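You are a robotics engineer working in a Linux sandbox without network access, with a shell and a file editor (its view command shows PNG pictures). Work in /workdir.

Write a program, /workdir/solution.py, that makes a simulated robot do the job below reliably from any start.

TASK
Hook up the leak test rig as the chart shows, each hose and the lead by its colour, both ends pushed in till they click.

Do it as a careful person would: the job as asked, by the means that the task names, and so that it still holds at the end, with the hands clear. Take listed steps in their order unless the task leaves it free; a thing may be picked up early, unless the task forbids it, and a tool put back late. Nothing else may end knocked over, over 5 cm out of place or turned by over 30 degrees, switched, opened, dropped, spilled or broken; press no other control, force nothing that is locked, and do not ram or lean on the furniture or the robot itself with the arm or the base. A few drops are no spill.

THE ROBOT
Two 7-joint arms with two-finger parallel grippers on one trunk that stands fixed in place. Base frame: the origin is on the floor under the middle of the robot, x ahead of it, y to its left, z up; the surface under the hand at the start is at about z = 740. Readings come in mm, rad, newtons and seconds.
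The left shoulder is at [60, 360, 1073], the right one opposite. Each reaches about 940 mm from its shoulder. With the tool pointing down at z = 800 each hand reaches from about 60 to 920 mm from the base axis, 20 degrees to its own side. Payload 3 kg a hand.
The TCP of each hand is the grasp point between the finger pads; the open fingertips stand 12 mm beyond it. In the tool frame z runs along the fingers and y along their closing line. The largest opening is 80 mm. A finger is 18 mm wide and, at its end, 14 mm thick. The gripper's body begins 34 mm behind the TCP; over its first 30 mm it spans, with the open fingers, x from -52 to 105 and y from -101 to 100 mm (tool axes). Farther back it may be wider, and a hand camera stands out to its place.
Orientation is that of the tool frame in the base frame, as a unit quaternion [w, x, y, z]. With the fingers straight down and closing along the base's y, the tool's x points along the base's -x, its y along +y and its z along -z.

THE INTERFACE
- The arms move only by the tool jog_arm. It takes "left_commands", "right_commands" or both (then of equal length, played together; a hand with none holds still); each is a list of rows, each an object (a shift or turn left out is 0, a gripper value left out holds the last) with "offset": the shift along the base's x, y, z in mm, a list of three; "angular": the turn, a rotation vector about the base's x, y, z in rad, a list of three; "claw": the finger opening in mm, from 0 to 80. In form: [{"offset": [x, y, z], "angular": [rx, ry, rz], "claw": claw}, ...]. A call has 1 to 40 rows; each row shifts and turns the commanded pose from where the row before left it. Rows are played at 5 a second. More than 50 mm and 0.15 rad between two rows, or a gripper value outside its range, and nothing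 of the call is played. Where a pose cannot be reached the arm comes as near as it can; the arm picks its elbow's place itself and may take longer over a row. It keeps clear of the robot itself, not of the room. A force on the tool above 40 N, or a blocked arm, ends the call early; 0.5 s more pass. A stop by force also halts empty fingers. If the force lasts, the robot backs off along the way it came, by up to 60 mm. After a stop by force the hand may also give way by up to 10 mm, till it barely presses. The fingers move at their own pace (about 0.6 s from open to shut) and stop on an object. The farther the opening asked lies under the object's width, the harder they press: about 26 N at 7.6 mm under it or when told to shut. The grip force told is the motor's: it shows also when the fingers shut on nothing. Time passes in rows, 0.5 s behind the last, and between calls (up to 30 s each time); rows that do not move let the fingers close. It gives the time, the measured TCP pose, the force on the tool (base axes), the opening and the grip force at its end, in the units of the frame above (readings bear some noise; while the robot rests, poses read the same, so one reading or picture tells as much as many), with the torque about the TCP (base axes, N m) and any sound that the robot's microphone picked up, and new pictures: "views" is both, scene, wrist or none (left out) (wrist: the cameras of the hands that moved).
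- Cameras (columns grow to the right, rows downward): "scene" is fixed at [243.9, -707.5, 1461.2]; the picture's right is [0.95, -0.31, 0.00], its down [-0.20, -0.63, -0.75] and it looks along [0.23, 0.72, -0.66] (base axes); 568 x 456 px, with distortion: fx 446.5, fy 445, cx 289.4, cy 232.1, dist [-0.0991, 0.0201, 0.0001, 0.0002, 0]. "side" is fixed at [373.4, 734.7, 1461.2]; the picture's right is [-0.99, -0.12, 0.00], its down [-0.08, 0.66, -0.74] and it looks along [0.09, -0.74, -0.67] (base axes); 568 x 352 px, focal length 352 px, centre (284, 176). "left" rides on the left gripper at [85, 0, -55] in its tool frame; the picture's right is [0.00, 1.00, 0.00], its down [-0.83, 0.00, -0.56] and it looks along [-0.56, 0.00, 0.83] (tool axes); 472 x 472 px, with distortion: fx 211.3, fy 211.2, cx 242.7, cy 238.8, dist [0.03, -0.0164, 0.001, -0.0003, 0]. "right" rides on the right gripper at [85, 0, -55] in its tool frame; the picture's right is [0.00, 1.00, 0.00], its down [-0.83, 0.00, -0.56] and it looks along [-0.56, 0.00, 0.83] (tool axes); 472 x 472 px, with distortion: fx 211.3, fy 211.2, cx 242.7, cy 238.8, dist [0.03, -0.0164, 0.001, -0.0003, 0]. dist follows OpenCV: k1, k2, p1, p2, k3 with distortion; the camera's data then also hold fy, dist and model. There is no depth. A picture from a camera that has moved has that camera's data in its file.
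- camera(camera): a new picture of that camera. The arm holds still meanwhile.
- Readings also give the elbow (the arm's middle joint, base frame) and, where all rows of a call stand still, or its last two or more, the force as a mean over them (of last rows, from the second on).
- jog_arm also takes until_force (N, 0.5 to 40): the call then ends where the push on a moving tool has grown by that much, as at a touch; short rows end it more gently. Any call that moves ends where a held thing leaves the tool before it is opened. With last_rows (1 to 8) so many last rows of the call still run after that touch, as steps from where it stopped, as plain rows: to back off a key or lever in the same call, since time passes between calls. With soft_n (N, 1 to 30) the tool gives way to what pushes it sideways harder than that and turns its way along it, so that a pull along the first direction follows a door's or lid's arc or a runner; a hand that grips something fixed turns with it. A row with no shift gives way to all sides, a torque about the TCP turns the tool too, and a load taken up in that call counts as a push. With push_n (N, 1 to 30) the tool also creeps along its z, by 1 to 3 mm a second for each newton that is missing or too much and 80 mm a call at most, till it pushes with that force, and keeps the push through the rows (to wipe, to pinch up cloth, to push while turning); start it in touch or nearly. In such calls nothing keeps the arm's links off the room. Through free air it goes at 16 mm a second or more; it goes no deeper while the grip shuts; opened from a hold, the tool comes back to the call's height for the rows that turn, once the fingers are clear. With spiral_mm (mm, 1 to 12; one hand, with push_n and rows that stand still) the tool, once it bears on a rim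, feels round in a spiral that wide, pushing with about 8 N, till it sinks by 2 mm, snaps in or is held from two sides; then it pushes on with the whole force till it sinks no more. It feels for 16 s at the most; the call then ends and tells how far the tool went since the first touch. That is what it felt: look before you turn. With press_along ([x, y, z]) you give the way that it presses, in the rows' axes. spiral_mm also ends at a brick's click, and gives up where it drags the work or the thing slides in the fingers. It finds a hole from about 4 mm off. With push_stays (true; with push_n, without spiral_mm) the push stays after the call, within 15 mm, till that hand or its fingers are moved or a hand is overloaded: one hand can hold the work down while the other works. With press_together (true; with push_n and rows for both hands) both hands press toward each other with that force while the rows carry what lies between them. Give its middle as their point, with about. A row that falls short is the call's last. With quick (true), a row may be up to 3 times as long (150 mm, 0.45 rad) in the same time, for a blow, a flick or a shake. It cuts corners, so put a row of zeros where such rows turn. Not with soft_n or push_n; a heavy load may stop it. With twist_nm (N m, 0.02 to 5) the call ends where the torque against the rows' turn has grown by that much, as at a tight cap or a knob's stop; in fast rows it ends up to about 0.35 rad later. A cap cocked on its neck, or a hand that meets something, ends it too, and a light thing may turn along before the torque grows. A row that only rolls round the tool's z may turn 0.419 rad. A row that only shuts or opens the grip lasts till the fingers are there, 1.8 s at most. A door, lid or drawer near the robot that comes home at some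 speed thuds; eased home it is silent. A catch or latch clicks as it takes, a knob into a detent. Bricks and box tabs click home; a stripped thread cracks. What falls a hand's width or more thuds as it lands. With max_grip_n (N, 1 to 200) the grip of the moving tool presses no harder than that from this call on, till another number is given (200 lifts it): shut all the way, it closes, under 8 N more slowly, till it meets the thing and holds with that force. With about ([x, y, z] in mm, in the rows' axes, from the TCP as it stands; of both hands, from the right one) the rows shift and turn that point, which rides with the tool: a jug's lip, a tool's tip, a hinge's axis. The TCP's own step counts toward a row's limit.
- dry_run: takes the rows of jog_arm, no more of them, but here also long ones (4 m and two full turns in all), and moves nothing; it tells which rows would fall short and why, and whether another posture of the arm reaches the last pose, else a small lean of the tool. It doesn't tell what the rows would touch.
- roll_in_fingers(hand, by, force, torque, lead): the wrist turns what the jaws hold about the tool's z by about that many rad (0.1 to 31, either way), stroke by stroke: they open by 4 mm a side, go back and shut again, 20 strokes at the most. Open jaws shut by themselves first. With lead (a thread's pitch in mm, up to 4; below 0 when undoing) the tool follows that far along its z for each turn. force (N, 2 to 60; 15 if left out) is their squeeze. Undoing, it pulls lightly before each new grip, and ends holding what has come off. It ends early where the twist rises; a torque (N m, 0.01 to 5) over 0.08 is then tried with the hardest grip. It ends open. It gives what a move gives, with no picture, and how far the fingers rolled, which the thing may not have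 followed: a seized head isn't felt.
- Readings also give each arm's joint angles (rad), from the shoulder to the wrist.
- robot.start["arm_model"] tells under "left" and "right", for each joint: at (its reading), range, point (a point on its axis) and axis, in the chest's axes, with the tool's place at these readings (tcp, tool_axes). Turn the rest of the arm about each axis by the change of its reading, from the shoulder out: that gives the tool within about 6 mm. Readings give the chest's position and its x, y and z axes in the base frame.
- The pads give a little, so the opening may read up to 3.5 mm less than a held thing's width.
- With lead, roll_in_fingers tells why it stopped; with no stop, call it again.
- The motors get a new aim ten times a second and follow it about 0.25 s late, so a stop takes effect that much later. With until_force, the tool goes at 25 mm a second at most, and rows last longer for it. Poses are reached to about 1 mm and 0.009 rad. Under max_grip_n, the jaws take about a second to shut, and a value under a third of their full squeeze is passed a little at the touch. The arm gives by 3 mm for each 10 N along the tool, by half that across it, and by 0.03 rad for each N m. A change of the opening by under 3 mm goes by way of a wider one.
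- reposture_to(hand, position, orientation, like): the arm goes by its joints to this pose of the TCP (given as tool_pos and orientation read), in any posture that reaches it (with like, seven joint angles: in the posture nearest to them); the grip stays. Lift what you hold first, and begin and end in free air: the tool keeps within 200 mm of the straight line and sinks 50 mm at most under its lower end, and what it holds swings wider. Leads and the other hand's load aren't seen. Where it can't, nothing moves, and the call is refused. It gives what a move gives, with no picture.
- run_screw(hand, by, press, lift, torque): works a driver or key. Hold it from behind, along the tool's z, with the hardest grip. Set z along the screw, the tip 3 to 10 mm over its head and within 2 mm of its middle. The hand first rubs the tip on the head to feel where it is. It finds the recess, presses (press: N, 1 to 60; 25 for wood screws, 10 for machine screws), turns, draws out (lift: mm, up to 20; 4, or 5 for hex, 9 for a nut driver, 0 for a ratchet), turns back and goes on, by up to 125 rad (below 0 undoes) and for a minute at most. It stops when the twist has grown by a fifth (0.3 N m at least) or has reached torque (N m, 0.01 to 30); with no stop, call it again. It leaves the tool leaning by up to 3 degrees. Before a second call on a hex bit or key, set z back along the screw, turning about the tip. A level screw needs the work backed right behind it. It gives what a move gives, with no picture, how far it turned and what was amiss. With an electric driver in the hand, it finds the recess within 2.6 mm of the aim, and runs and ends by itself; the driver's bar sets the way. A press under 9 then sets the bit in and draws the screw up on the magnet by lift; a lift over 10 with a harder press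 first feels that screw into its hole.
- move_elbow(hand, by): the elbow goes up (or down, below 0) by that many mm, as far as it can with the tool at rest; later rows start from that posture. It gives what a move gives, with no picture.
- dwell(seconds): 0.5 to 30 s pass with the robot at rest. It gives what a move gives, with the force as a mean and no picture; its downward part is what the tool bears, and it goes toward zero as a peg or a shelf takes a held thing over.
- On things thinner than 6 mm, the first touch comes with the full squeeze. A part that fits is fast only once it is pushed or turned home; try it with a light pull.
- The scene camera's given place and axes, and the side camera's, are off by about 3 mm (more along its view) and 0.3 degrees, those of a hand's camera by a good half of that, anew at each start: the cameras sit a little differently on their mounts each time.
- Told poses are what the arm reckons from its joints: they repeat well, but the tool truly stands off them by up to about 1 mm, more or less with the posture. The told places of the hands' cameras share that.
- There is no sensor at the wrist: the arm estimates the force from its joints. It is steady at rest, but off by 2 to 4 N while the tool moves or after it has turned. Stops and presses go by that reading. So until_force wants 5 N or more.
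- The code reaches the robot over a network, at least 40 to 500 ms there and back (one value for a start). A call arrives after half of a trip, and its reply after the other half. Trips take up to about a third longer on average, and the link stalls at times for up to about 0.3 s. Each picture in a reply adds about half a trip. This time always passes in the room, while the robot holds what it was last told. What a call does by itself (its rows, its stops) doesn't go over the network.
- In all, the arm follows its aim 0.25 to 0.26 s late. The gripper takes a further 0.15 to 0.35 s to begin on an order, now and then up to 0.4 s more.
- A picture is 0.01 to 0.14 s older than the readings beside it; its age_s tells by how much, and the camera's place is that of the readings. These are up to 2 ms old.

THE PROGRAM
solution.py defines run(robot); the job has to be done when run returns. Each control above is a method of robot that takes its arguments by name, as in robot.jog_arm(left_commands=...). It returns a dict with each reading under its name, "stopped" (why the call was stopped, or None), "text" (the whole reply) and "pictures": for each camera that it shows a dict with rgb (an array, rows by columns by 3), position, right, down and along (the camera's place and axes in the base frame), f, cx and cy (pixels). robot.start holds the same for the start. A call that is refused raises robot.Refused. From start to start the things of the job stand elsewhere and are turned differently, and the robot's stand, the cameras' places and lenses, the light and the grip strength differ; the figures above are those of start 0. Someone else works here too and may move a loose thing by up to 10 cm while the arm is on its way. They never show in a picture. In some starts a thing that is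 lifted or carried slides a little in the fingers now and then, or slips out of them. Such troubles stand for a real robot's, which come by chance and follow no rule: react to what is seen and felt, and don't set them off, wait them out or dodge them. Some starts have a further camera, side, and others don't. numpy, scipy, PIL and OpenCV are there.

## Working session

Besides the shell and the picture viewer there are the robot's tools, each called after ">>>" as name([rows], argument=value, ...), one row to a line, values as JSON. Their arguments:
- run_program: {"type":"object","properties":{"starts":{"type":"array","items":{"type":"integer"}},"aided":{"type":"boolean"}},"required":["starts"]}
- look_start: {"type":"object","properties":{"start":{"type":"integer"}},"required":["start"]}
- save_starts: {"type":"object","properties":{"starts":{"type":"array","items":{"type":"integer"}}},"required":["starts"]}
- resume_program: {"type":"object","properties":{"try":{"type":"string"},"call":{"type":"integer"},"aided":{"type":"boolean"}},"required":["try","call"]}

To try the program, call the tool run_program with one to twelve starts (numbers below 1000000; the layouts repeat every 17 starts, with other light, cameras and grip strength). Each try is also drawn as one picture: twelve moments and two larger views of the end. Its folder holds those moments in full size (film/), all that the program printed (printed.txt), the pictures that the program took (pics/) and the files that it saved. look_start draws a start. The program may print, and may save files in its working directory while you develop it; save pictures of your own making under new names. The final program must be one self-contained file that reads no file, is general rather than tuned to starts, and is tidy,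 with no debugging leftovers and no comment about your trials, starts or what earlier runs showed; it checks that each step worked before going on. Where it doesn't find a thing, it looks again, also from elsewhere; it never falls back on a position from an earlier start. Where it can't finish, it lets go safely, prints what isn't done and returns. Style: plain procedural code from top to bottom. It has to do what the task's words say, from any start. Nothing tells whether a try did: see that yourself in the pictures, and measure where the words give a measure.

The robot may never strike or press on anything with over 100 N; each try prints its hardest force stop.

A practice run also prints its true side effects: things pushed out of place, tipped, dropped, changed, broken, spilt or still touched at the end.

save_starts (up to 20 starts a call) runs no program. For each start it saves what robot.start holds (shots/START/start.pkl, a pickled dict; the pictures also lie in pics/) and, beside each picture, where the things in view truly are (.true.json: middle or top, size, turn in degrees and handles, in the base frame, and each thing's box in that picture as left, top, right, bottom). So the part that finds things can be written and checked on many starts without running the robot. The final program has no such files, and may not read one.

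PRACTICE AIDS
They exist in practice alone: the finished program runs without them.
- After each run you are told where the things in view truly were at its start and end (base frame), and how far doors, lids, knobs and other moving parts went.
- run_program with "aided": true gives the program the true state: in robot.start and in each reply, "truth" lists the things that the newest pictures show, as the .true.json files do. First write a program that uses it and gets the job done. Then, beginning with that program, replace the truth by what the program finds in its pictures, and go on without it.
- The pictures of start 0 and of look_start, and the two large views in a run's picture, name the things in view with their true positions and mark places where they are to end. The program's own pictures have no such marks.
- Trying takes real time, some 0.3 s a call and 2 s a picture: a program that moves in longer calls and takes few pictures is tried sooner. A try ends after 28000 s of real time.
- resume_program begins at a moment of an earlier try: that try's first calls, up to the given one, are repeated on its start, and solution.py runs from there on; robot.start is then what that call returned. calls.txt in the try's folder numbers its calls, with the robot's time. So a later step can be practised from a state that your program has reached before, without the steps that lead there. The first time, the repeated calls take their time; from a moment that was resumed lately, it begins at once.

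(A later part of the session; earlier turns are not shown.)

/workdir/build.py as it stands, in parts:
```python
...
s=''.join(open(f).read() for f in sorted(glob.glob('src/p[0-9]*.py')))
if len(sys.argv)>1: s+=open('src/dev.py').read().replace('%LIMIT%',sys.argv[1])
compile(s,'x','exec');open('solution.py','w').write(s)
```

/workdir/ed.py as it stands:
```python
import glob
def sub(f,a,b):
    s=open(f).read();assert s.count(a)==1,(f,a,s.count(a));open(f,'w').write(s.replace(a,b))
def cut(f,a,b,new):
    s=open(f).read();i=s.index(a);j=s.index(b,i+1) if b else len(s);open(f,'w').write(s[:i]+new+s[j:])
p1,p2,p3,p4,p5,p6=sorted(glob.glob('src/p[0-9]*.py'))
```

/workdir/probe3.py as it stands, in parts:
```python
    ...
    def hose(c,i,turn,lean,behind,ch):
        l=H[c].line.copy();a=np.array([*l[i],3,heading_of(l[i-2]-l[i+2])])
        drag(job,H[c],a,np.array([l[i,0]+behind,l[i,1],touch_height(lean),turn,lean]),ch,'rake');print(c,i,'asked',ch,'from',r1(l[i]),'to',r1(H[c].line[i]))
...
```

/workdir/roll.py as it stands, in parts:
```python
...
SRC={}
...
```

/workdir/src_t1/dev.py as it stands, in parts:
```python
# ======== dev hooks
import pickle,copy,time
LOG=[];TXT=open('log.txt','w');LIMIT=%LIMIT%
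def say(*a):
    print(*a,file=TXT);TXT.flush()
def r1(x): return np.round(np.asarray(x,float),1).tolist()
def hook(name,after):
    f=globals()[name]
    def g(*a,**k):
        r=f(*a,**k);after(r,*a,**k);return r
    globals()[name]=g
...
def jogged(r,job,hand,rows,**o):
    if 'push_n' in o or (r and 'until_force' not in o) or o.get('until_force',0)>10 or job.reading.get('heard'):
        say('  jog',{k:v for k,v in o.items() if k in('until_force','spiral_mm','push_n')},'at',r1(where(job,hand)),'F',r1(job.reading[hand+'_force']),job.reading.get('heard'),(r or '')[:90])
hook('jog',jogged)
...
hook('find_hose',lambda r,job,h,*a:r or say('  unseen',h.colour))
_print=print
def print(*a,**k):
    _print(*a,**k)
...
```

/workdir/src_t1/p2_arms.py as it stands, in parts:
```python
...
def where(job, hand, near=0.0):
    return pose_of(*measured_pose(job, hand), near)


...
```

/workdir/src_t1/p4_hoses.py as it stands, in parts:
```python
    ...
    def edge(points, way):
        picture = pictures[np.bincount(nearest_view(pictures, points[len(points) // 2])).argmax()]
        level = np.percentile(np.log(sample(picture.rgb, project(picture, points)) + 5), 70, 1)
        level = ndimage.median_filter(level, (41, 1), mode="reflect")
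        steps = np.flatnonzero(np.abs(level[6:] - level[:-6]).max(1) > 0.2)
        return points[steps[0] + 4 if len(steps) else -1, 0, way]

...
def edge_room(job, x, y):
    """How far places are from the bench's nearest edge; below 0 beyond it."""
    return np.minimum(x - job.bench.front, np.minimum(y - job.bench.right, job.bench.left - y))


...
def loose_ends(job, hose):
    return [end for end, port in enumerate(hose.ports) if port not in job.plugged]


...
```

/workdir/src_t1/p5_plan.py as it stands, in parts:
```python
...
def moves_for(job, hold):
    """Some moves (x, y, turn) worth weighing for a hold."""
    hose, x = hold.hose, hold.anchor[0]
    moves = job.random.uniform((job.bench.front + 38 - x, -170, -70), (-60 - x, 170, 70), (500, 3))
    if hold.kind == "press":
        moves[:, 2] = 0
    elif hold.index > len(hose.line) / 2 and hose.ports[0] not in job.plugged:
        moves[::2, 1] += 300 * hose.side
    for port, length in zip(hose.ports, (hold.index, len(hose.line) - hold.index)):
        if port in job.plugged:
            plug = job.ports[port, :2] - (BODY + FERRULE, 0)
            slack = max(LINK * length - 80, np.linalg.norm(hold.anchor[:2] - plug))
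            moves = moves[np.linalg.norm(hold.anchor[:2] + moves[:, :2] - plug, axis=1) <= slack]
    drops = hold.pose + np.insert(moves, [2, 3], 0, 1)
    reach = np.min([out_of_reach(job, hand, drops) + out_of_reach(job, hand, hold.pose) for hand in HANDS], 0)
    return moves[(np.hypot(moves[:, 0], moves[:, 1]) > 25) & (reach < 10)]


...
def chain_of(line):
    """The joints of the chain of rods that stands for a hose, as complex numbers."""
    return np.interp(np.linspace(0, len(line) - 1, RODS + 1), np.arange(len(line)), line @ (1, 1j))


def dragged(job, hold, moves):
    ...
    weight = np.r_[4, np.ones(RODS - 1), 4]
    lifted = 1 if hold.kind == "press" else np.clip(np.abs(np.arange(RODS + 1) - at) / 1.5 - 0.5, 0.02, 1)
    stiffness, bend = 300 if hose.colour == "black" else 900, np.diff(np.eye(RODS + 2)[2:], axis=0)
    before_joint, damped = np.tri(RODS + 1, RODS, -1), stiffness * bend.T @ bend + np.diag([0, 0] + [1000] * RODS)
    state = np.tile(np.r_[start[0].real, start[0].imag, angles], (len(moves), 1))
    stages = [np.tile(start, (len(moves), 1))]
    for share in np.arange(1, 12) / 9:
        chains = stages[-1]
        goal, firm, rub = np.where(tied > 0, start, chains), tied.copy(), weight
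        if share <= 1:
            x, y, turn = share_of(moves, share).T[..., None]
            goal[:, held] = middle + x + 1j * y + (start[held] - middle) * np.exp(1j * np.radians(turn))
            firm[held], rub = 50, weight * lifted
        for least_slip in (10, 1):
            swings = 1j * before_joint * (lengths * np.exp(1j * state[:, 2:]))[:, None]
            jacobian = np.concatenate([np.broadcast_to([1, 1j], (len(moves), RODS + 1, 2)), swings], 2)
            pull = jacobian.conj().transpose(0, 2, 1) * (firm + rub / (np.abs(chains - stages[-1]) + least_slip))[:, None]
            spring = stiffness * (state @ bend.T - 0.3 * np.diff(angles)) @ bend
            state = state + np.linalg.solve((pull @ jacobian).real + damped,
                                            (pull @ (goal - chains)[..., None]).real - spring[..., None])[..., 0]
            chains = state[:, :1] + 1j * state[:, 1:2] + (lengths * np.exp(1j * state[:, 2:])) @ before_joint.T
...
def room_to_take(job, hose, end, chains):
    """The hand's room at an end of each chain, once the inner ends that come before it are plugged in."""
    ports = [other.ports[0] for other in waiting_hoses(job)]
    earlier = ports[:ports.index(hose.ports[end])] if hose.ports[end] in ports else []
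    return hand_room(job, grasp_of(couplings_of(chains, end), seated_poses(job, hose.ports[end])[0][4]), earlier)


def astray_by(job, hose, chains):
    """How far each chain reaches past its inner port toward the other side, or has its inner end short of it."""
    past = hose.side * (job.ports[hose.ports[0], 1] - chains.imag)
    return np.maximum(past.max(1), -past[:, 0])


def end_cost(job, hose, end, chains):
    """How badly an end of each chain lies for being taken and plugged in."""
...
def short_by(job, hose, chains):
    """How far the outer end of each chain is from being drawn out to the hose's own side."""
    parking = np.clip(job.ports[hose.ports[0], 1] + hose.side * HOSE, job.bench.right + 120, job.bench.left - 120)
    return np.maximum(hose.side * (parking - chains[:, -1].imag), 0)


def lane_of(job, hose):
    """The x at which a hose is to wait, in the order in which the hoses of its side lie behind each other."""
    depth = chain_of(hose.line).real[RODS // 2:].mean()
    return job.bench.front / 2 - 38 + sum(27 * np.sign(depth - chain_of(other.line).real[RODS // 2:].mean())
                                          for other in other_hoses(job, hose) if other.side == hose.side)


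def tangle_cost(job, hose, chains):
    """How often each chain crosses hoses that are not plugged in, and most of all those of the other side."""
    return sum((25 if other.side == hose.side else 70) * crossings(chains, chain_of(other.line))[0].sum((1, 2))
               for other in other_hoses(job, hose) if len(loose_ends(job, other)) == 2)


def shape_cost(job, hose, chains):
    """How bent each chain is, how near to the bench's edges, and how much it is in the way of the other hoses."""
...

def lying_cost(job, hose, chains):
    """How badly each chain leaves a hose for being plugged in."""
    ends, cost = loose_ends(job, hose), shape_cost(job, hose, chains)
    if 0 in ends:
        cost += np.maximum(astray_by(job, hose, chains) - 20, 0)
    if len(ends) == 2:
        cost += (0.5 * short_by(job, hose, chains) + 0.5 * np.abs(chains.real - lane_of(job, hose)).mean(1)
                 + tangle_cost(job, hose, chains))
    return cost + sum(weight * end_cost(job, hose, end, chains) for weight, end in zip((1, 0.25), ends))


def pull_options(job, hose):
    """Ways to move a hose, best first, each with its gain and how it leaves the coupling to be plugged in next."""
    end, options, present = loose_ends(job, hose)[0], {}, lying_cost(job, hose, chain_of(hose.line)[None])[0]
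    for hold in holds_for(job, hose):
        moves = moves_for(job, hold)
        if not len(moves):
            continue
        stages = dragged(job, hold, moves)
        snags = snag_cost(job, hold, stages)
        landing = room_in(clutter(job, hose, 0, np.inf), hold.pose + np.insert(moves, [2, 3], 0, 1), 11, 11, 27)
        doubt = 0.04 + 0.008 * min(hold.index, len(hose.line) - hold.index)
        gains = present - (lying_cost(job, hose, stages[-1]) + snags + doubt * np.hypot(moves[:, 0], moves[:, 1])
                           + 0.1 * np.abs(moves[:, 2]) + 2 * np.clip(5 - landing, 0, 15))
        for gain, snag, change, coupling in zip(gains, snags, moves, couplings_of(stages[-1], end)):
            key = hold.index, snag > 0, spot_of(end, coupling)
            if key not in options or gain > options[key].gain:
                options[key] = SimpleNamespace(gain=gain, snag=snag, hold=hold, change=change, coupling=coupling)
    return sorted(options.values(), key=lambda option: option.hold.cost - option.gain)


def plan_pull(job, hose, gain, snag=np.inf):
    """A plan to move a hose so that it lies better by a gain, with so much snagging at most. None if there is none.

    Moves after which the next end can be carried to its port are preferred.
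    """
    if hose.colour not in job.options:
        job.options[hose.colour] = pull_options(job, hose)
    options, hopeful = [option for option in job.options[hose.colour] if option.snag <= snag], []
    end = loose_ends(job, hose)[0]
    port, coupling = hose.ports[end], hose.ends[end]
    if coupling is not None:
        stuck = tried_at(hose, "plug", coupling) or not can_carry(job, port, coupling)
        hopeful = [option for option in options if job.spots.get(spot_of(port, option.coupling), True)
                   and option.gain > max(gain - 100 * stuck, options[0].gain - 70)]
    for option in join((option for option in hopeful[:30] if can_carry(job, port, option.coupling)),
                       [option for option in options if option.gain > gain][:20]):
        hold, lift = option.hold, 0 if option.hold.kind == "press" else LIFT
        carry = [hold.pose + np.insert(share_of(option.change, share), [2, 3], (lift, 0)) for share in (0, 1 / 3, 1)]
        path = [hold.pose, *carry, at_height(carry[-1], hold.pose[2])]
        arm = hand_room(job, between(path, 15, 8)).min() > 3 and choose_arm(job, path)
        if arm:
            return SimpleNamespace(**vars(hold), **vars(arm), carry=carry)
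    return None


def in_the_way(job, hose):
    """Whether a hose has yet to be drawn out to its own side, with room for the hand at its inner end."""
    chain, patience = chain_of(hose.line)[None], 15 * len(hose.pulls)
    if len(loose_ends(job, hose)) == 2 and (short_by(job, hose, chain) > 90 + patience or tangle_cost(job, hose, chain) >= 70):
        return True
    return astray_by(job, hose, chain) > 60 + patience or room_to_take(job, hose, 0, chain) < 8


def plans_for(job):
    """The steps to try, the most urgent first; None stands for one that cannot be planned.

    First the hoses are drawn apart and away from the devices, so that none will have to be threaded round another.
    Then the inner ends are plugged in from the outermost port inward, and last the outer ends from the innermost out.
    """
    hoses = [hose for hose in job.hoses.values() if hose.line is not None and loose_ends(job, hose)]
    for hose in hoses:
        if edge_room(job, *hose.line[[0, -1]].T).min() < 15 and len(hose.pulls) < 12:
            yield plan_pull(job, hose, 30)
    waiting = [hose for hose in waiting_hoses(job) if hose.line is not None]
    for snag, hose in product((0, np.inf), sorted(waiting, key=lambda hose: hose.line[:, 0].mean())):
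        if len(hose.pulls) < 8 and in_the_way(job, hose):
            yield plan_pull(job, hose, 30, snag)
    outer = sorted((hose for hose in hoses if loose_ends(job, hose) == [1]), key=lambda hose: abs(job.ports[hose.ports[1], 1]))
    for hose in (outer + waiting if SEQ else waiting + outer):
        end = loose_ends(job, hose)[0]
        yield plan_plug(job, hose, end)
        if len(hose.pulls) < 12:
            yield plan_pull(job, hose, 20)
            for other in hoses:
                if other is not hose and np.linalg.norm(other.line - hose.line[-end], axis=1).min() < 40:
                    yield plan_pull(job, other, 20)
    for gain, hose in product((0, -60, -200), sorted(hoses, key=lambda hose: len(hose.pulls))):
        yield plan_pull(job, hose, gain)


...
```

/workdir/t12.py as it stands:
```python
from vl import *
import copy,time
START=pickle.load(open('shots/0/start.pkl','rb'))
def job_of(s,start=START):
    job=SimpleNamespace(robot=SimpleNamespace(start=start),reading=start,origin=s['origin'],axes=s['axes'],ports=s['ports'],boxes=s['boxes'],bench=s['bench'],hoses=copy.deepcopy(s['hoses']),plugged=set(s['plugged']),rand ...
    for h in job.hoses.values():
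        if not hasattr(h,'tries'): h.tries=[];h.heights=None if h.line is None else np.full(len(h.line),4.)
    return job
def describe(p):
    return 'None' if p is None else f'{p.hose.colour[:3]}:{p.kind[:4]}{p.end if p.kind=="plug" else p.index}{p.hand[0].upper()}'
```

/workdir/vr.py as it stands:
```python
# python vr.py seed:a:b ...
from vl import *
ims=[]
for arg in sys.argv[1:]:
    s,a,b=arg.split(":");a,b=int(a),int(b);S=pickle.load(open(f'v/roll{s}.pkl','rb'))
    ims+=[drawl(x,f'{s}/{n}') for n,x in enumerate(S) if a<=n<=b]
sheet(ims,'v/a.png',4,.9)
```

View /workdir/v/a.png

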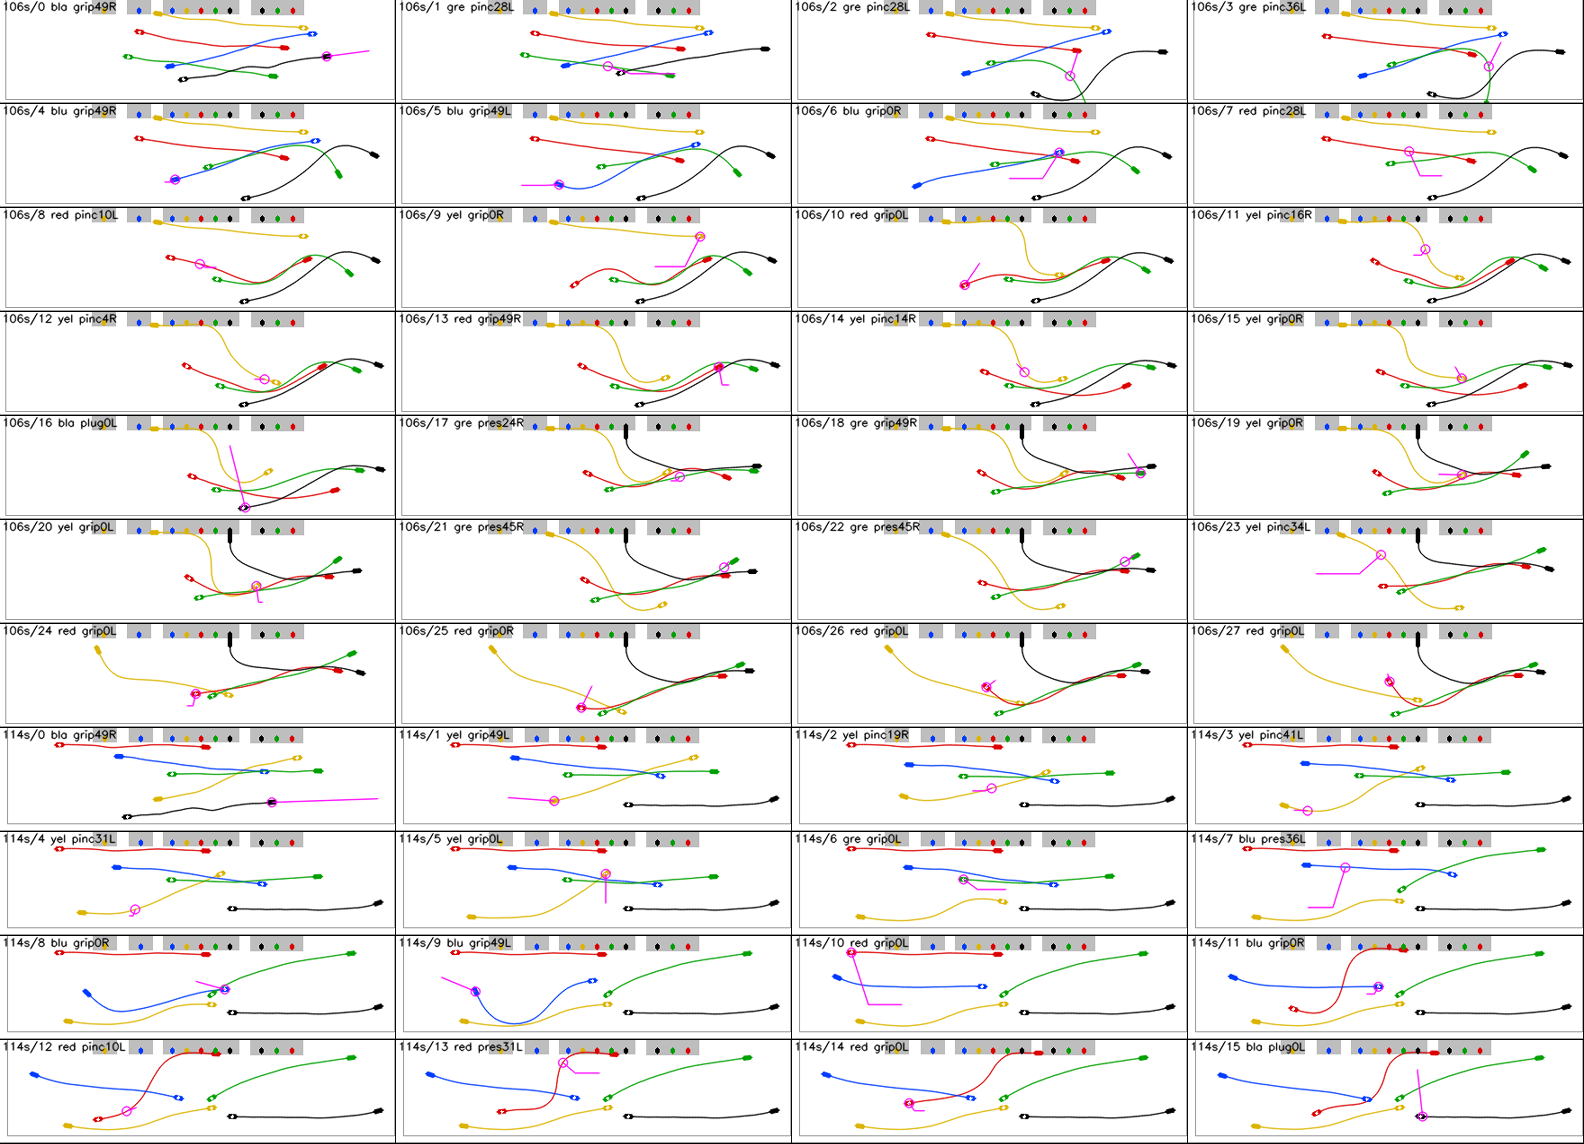

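```bash
cd /workdir && cut -c1-60 v/r2s.txt | tail -n +24; pkill -f roll.py; sleep 1; pkill -f roll.py; python - <<'E'
from ed import *
sub(p5,'''    if hold.kind == "press":
        moves[:, 2] = 0
    elif hold.index''','''    if hold.kind == "press":
        moves[:, 2] = 0
    if hold.index''')
sub(p5,'''        goal, firm, rub = np.where(tied > 0, start, chains), tied.copy(), weight
''','''        blocked = (chains.real > -8) & (np.abs(chains.imag) < job.ports[0, 1] + 40)
        goal = np.where(tied > 0, start, np.where(blocked, chains.imag * 1j - 8, chains))
        firm, rub = tied + 0.5 * blocked, weight
''')
sub(p5,"            firm[held], rub = 50,","            firm[:, held], rub = 50,")
cut(p5,'def lying_cost(','def pull_options(','''def lying_cost(job, hose, chains):
    """How badly each chain leaves a hose for being plugged in. The inner end counts once the outer one is drawn out."""
    ends, cost = loose_ends(job, hose), shape_cost(job, hose, chains)
    if len(ends) == 1:
        return cost + end_cost(job, hose, ends[0], chains)
    short, x = short_by(job, hose, chains), chains.real
    return (cost + tangle_cost(job, hose, chains) + 0.3 * short
            + np.maximum(np.maximum(astray_by(job, hose, chains), short - 30) - 20, 0)
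            + 0.5 * np.abs(x - lane_of(job, hose)).mean(1) + 3 * np.maximum(x + 80, 0).mean(1)
            + np.minimum(end_cost(job, hose, 0, chains) + 2 * np.maximum(short - 90, 0), 300)
            + 0.5 * end_cost(job, hose, 1, chains))


def doubt_cost(hold, moves):
    """A charge for how unsure the outcome of each move is: least if the hose trails, most if it is pushed ahead."""
    line = hold.hose.line
    pushed = (moves[:, :2] @ (line - line[hold.index]).T).max(1)
    per_mm = 0.04 + 0.004 * min(hold.index, len(line) - hold.index)
    return per_mm * np.hypot(moves[:, 0], moves[:, 1]) + 0.0015 * pushed + 0.1 * np.abs(moves[:, 2])


''')
sub(p5,'''        doubt = 0.04 + 0.008 * min(hold.index, len(hose.line) - hold.index)
        gains = present - (lying_cost(job, hose, stages[-1]) + snags + doubt * np.hypot(moves[:, 0], moves[:, 1])
                           + 0.1 * np.abs(moves[:, 2]) + 2 * np.clip(5 - landing, 0, 15))
''','''        gains = present - lying_cost(job, hose, stages[-1]) - snags - doubt_cost(hold, moves) - 2 * np.clip(5 - landing, 0, 15)
''')
sub(p5,'''    if coupling is not None:
        stuck''','''    if coupling is not None and (end or short_by(job, hose, chain_of(hose.line)[None]) < 150):
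        stuck''')
sub(p5,'''    if len(loose_ends(job, hose)) == 2 and (short_by(job, hose, chain) > 90 + patience or tangle_cost(job, hose, chain) >= 70):
        return True
''','''    if len(loose_ends(job, hose)) == 2 and (short_by(job, hose, chain) > 90 + patience or tangle_cost(job, hose, chain) >= 70
                                            or room_to_take(job, hose, 1, chain) < 0 and chain[0, -1].real > -60):
        return True
''')
sub(p5,'''    for snag, hose in product((0, np.inf), sorted(waiting, key=lambda hose: hose.line[:, 0].mean())):
        if len(hose.pulls) < 8 and in_the_way(job, hose):
            yield plan_pull(job, hose, 30, snag)
''','''    for (gain, snag), hose in product(((30, 0), (30, np.inf), (0, np.inf)), sorted(waiting, key=lambda hose: hose.line[:, 0].mean())):
        if len(hose.pulls) < 10 and in_the_way(job, hose):
            yield plan_pull(job, hose, gain, snag)
''')
s=open(p5).read().replace('len(hose.pulls) < 12','len(hose.pulls) < 16');open(p5,'w').write(s)
E
cat > go.sh <<'E'
#!/bin/bash
# go.sh TAG SEQ seeds... : toy rollouts from a snapshot of src
t=$1;q=$2;shift 2;rm -rf snap_$t;cp -r src snap_$t
OMP_NUM_THREADS=1 SRC=snap_$t SEQ=$q TAG=$t python roll.py "$@" v > v/r_$t.txt 2>&1
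E
chmod +x go.sh; ./go.sh a 1 103 106 114 104 117 101 109 118; cut -c1-60 v/r_a.txt
```

```text
Still running in the background as job /tmp/bash_jobs.1000/208b7fc6dc32 (pid 6685).
```

```bash
cd /workdir && cat /tmp/bash_jobs.1000/208b7fc6dc32/stdout; pgrep -fa roll.py | head -3
```

```text
103: plugged 10 steps 22 cpu 71 edge 33 o=[609, -113]  blu.g
114: plugged 10 steps 32 cpu 121 edge 23 o=[659, -13]  bla.g
106: plugged 10 steps 41 cpu 221 edge -89 o=[509, 87]  bla.g
104: plugged 10 steps 36 cpu 143 edge -227 o=[709, 37]  gre.
117: plugged 10 steps 41 cpu 185 edge -15 o=[709, -113]  yel
101: plugged 10 steps 32 cpu 110 edge 15 o=[609, -13]  blu.g
109: plugged 10 steps 20 cpu 54 edge 32 o=[559, 37]  yel.gri
118: plugged 10 steps 25 cpu 77 edge 37 o=[559, -13]  yel.gr
```

```bash
cd /workdir && (nohup ./go.sh b 1 $(seq 119 150) >/dev/null 2>&1 &) ; python vr.py 117a:0:23 104a:0:19
```

```text
(no output)
```

View /workdir/v/a.png

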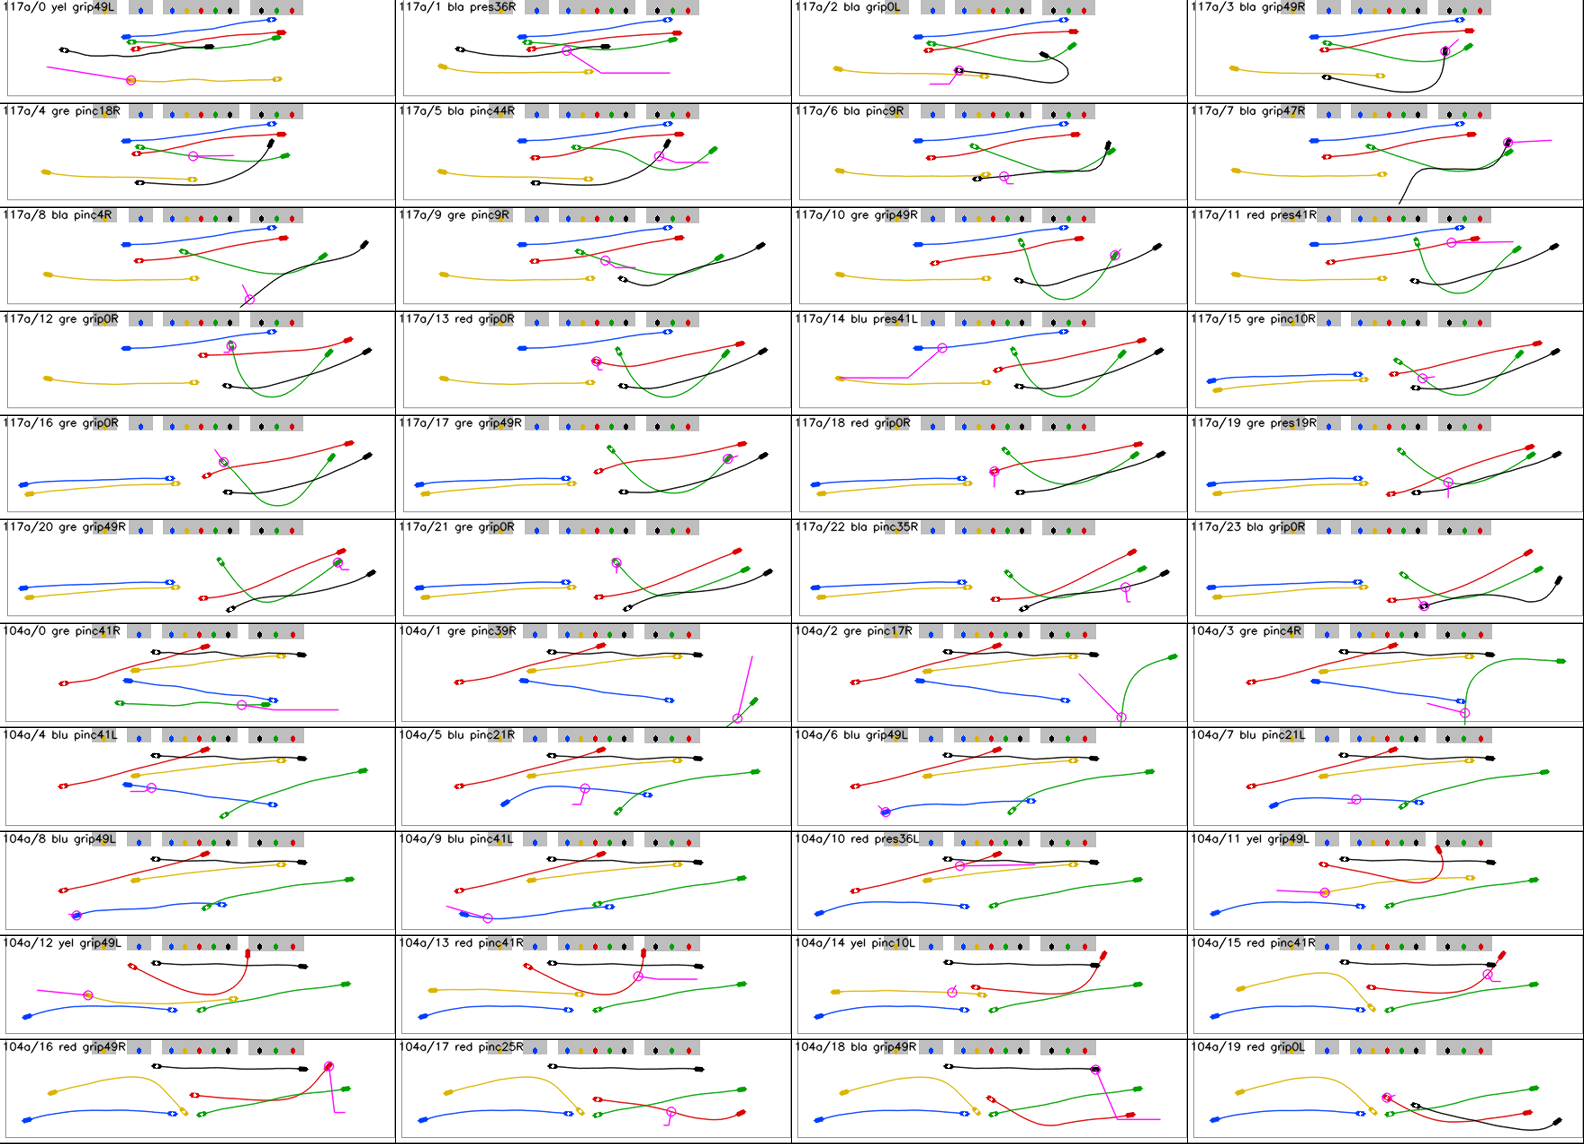

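```bash
cd /workdir && python - <<'E'
from ed import *
cut(p5,'def doubt_cost(','def pull_options(','''def doubt_cost(job, hold, moves, stages):
    """A charge for how unsure each move is, above all near the bench's edge. It is least if the hose just trails."""
    line = hold.hose.line
    pushed = (moves[:, :2] @ (line - line[hold.index]).T).max(1)
    per_mm = 0.04 + 0.004 * min(hold.index, len(line) - hold.index)
    doubt = per_mm * np.hypot(moves[:, 0], moves[:, 1]) + 0.0015 * pushed + (0.15 if hold.at_end else 0.3) * np.abs(moves[:, 2])
    return doubt + 2 * np.clip(25 + doubt - edge_room(job, stages.real, stages.imag)[4:].min((0, 2)), 0, 50)


''')
sub(p5,"        gains = present - lying_cost(job, hose, stages[-1]) - snags - doubt_cost(hold, moves) - 2 * np.clip(5 - landing, 0, 15)\n",
"""        gains = present - (lying_cost(job, hose, stages[-1]) + snags + doubt_cost(job, hold, moves, stages)
                           + 2 * np.clip(5 - landing, 0, 15))
""")
d='src/dev.py'
sub(d,"import pickle,copy,time\n","import pickle,copy,time\nSEQ=1\n")
sub(d,"o.get('until_force',0)>10 or","o.get('until_force',0)>10 or 'limit' in (r or '') or")
sub(d,"(r or '')[:90])","('LIMIT40 ' if 'limit' in (r or '') else '')+(r or '')[:20])")
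sub(d,"_print=print\n","hook('sweep_room',lambda r,job,h,a,b:len(r)==1 and r[0]<0 and say('  sweep',r1(r)))\n_print=print\n")
E
python build.py 55
```

```text
(no output)
```

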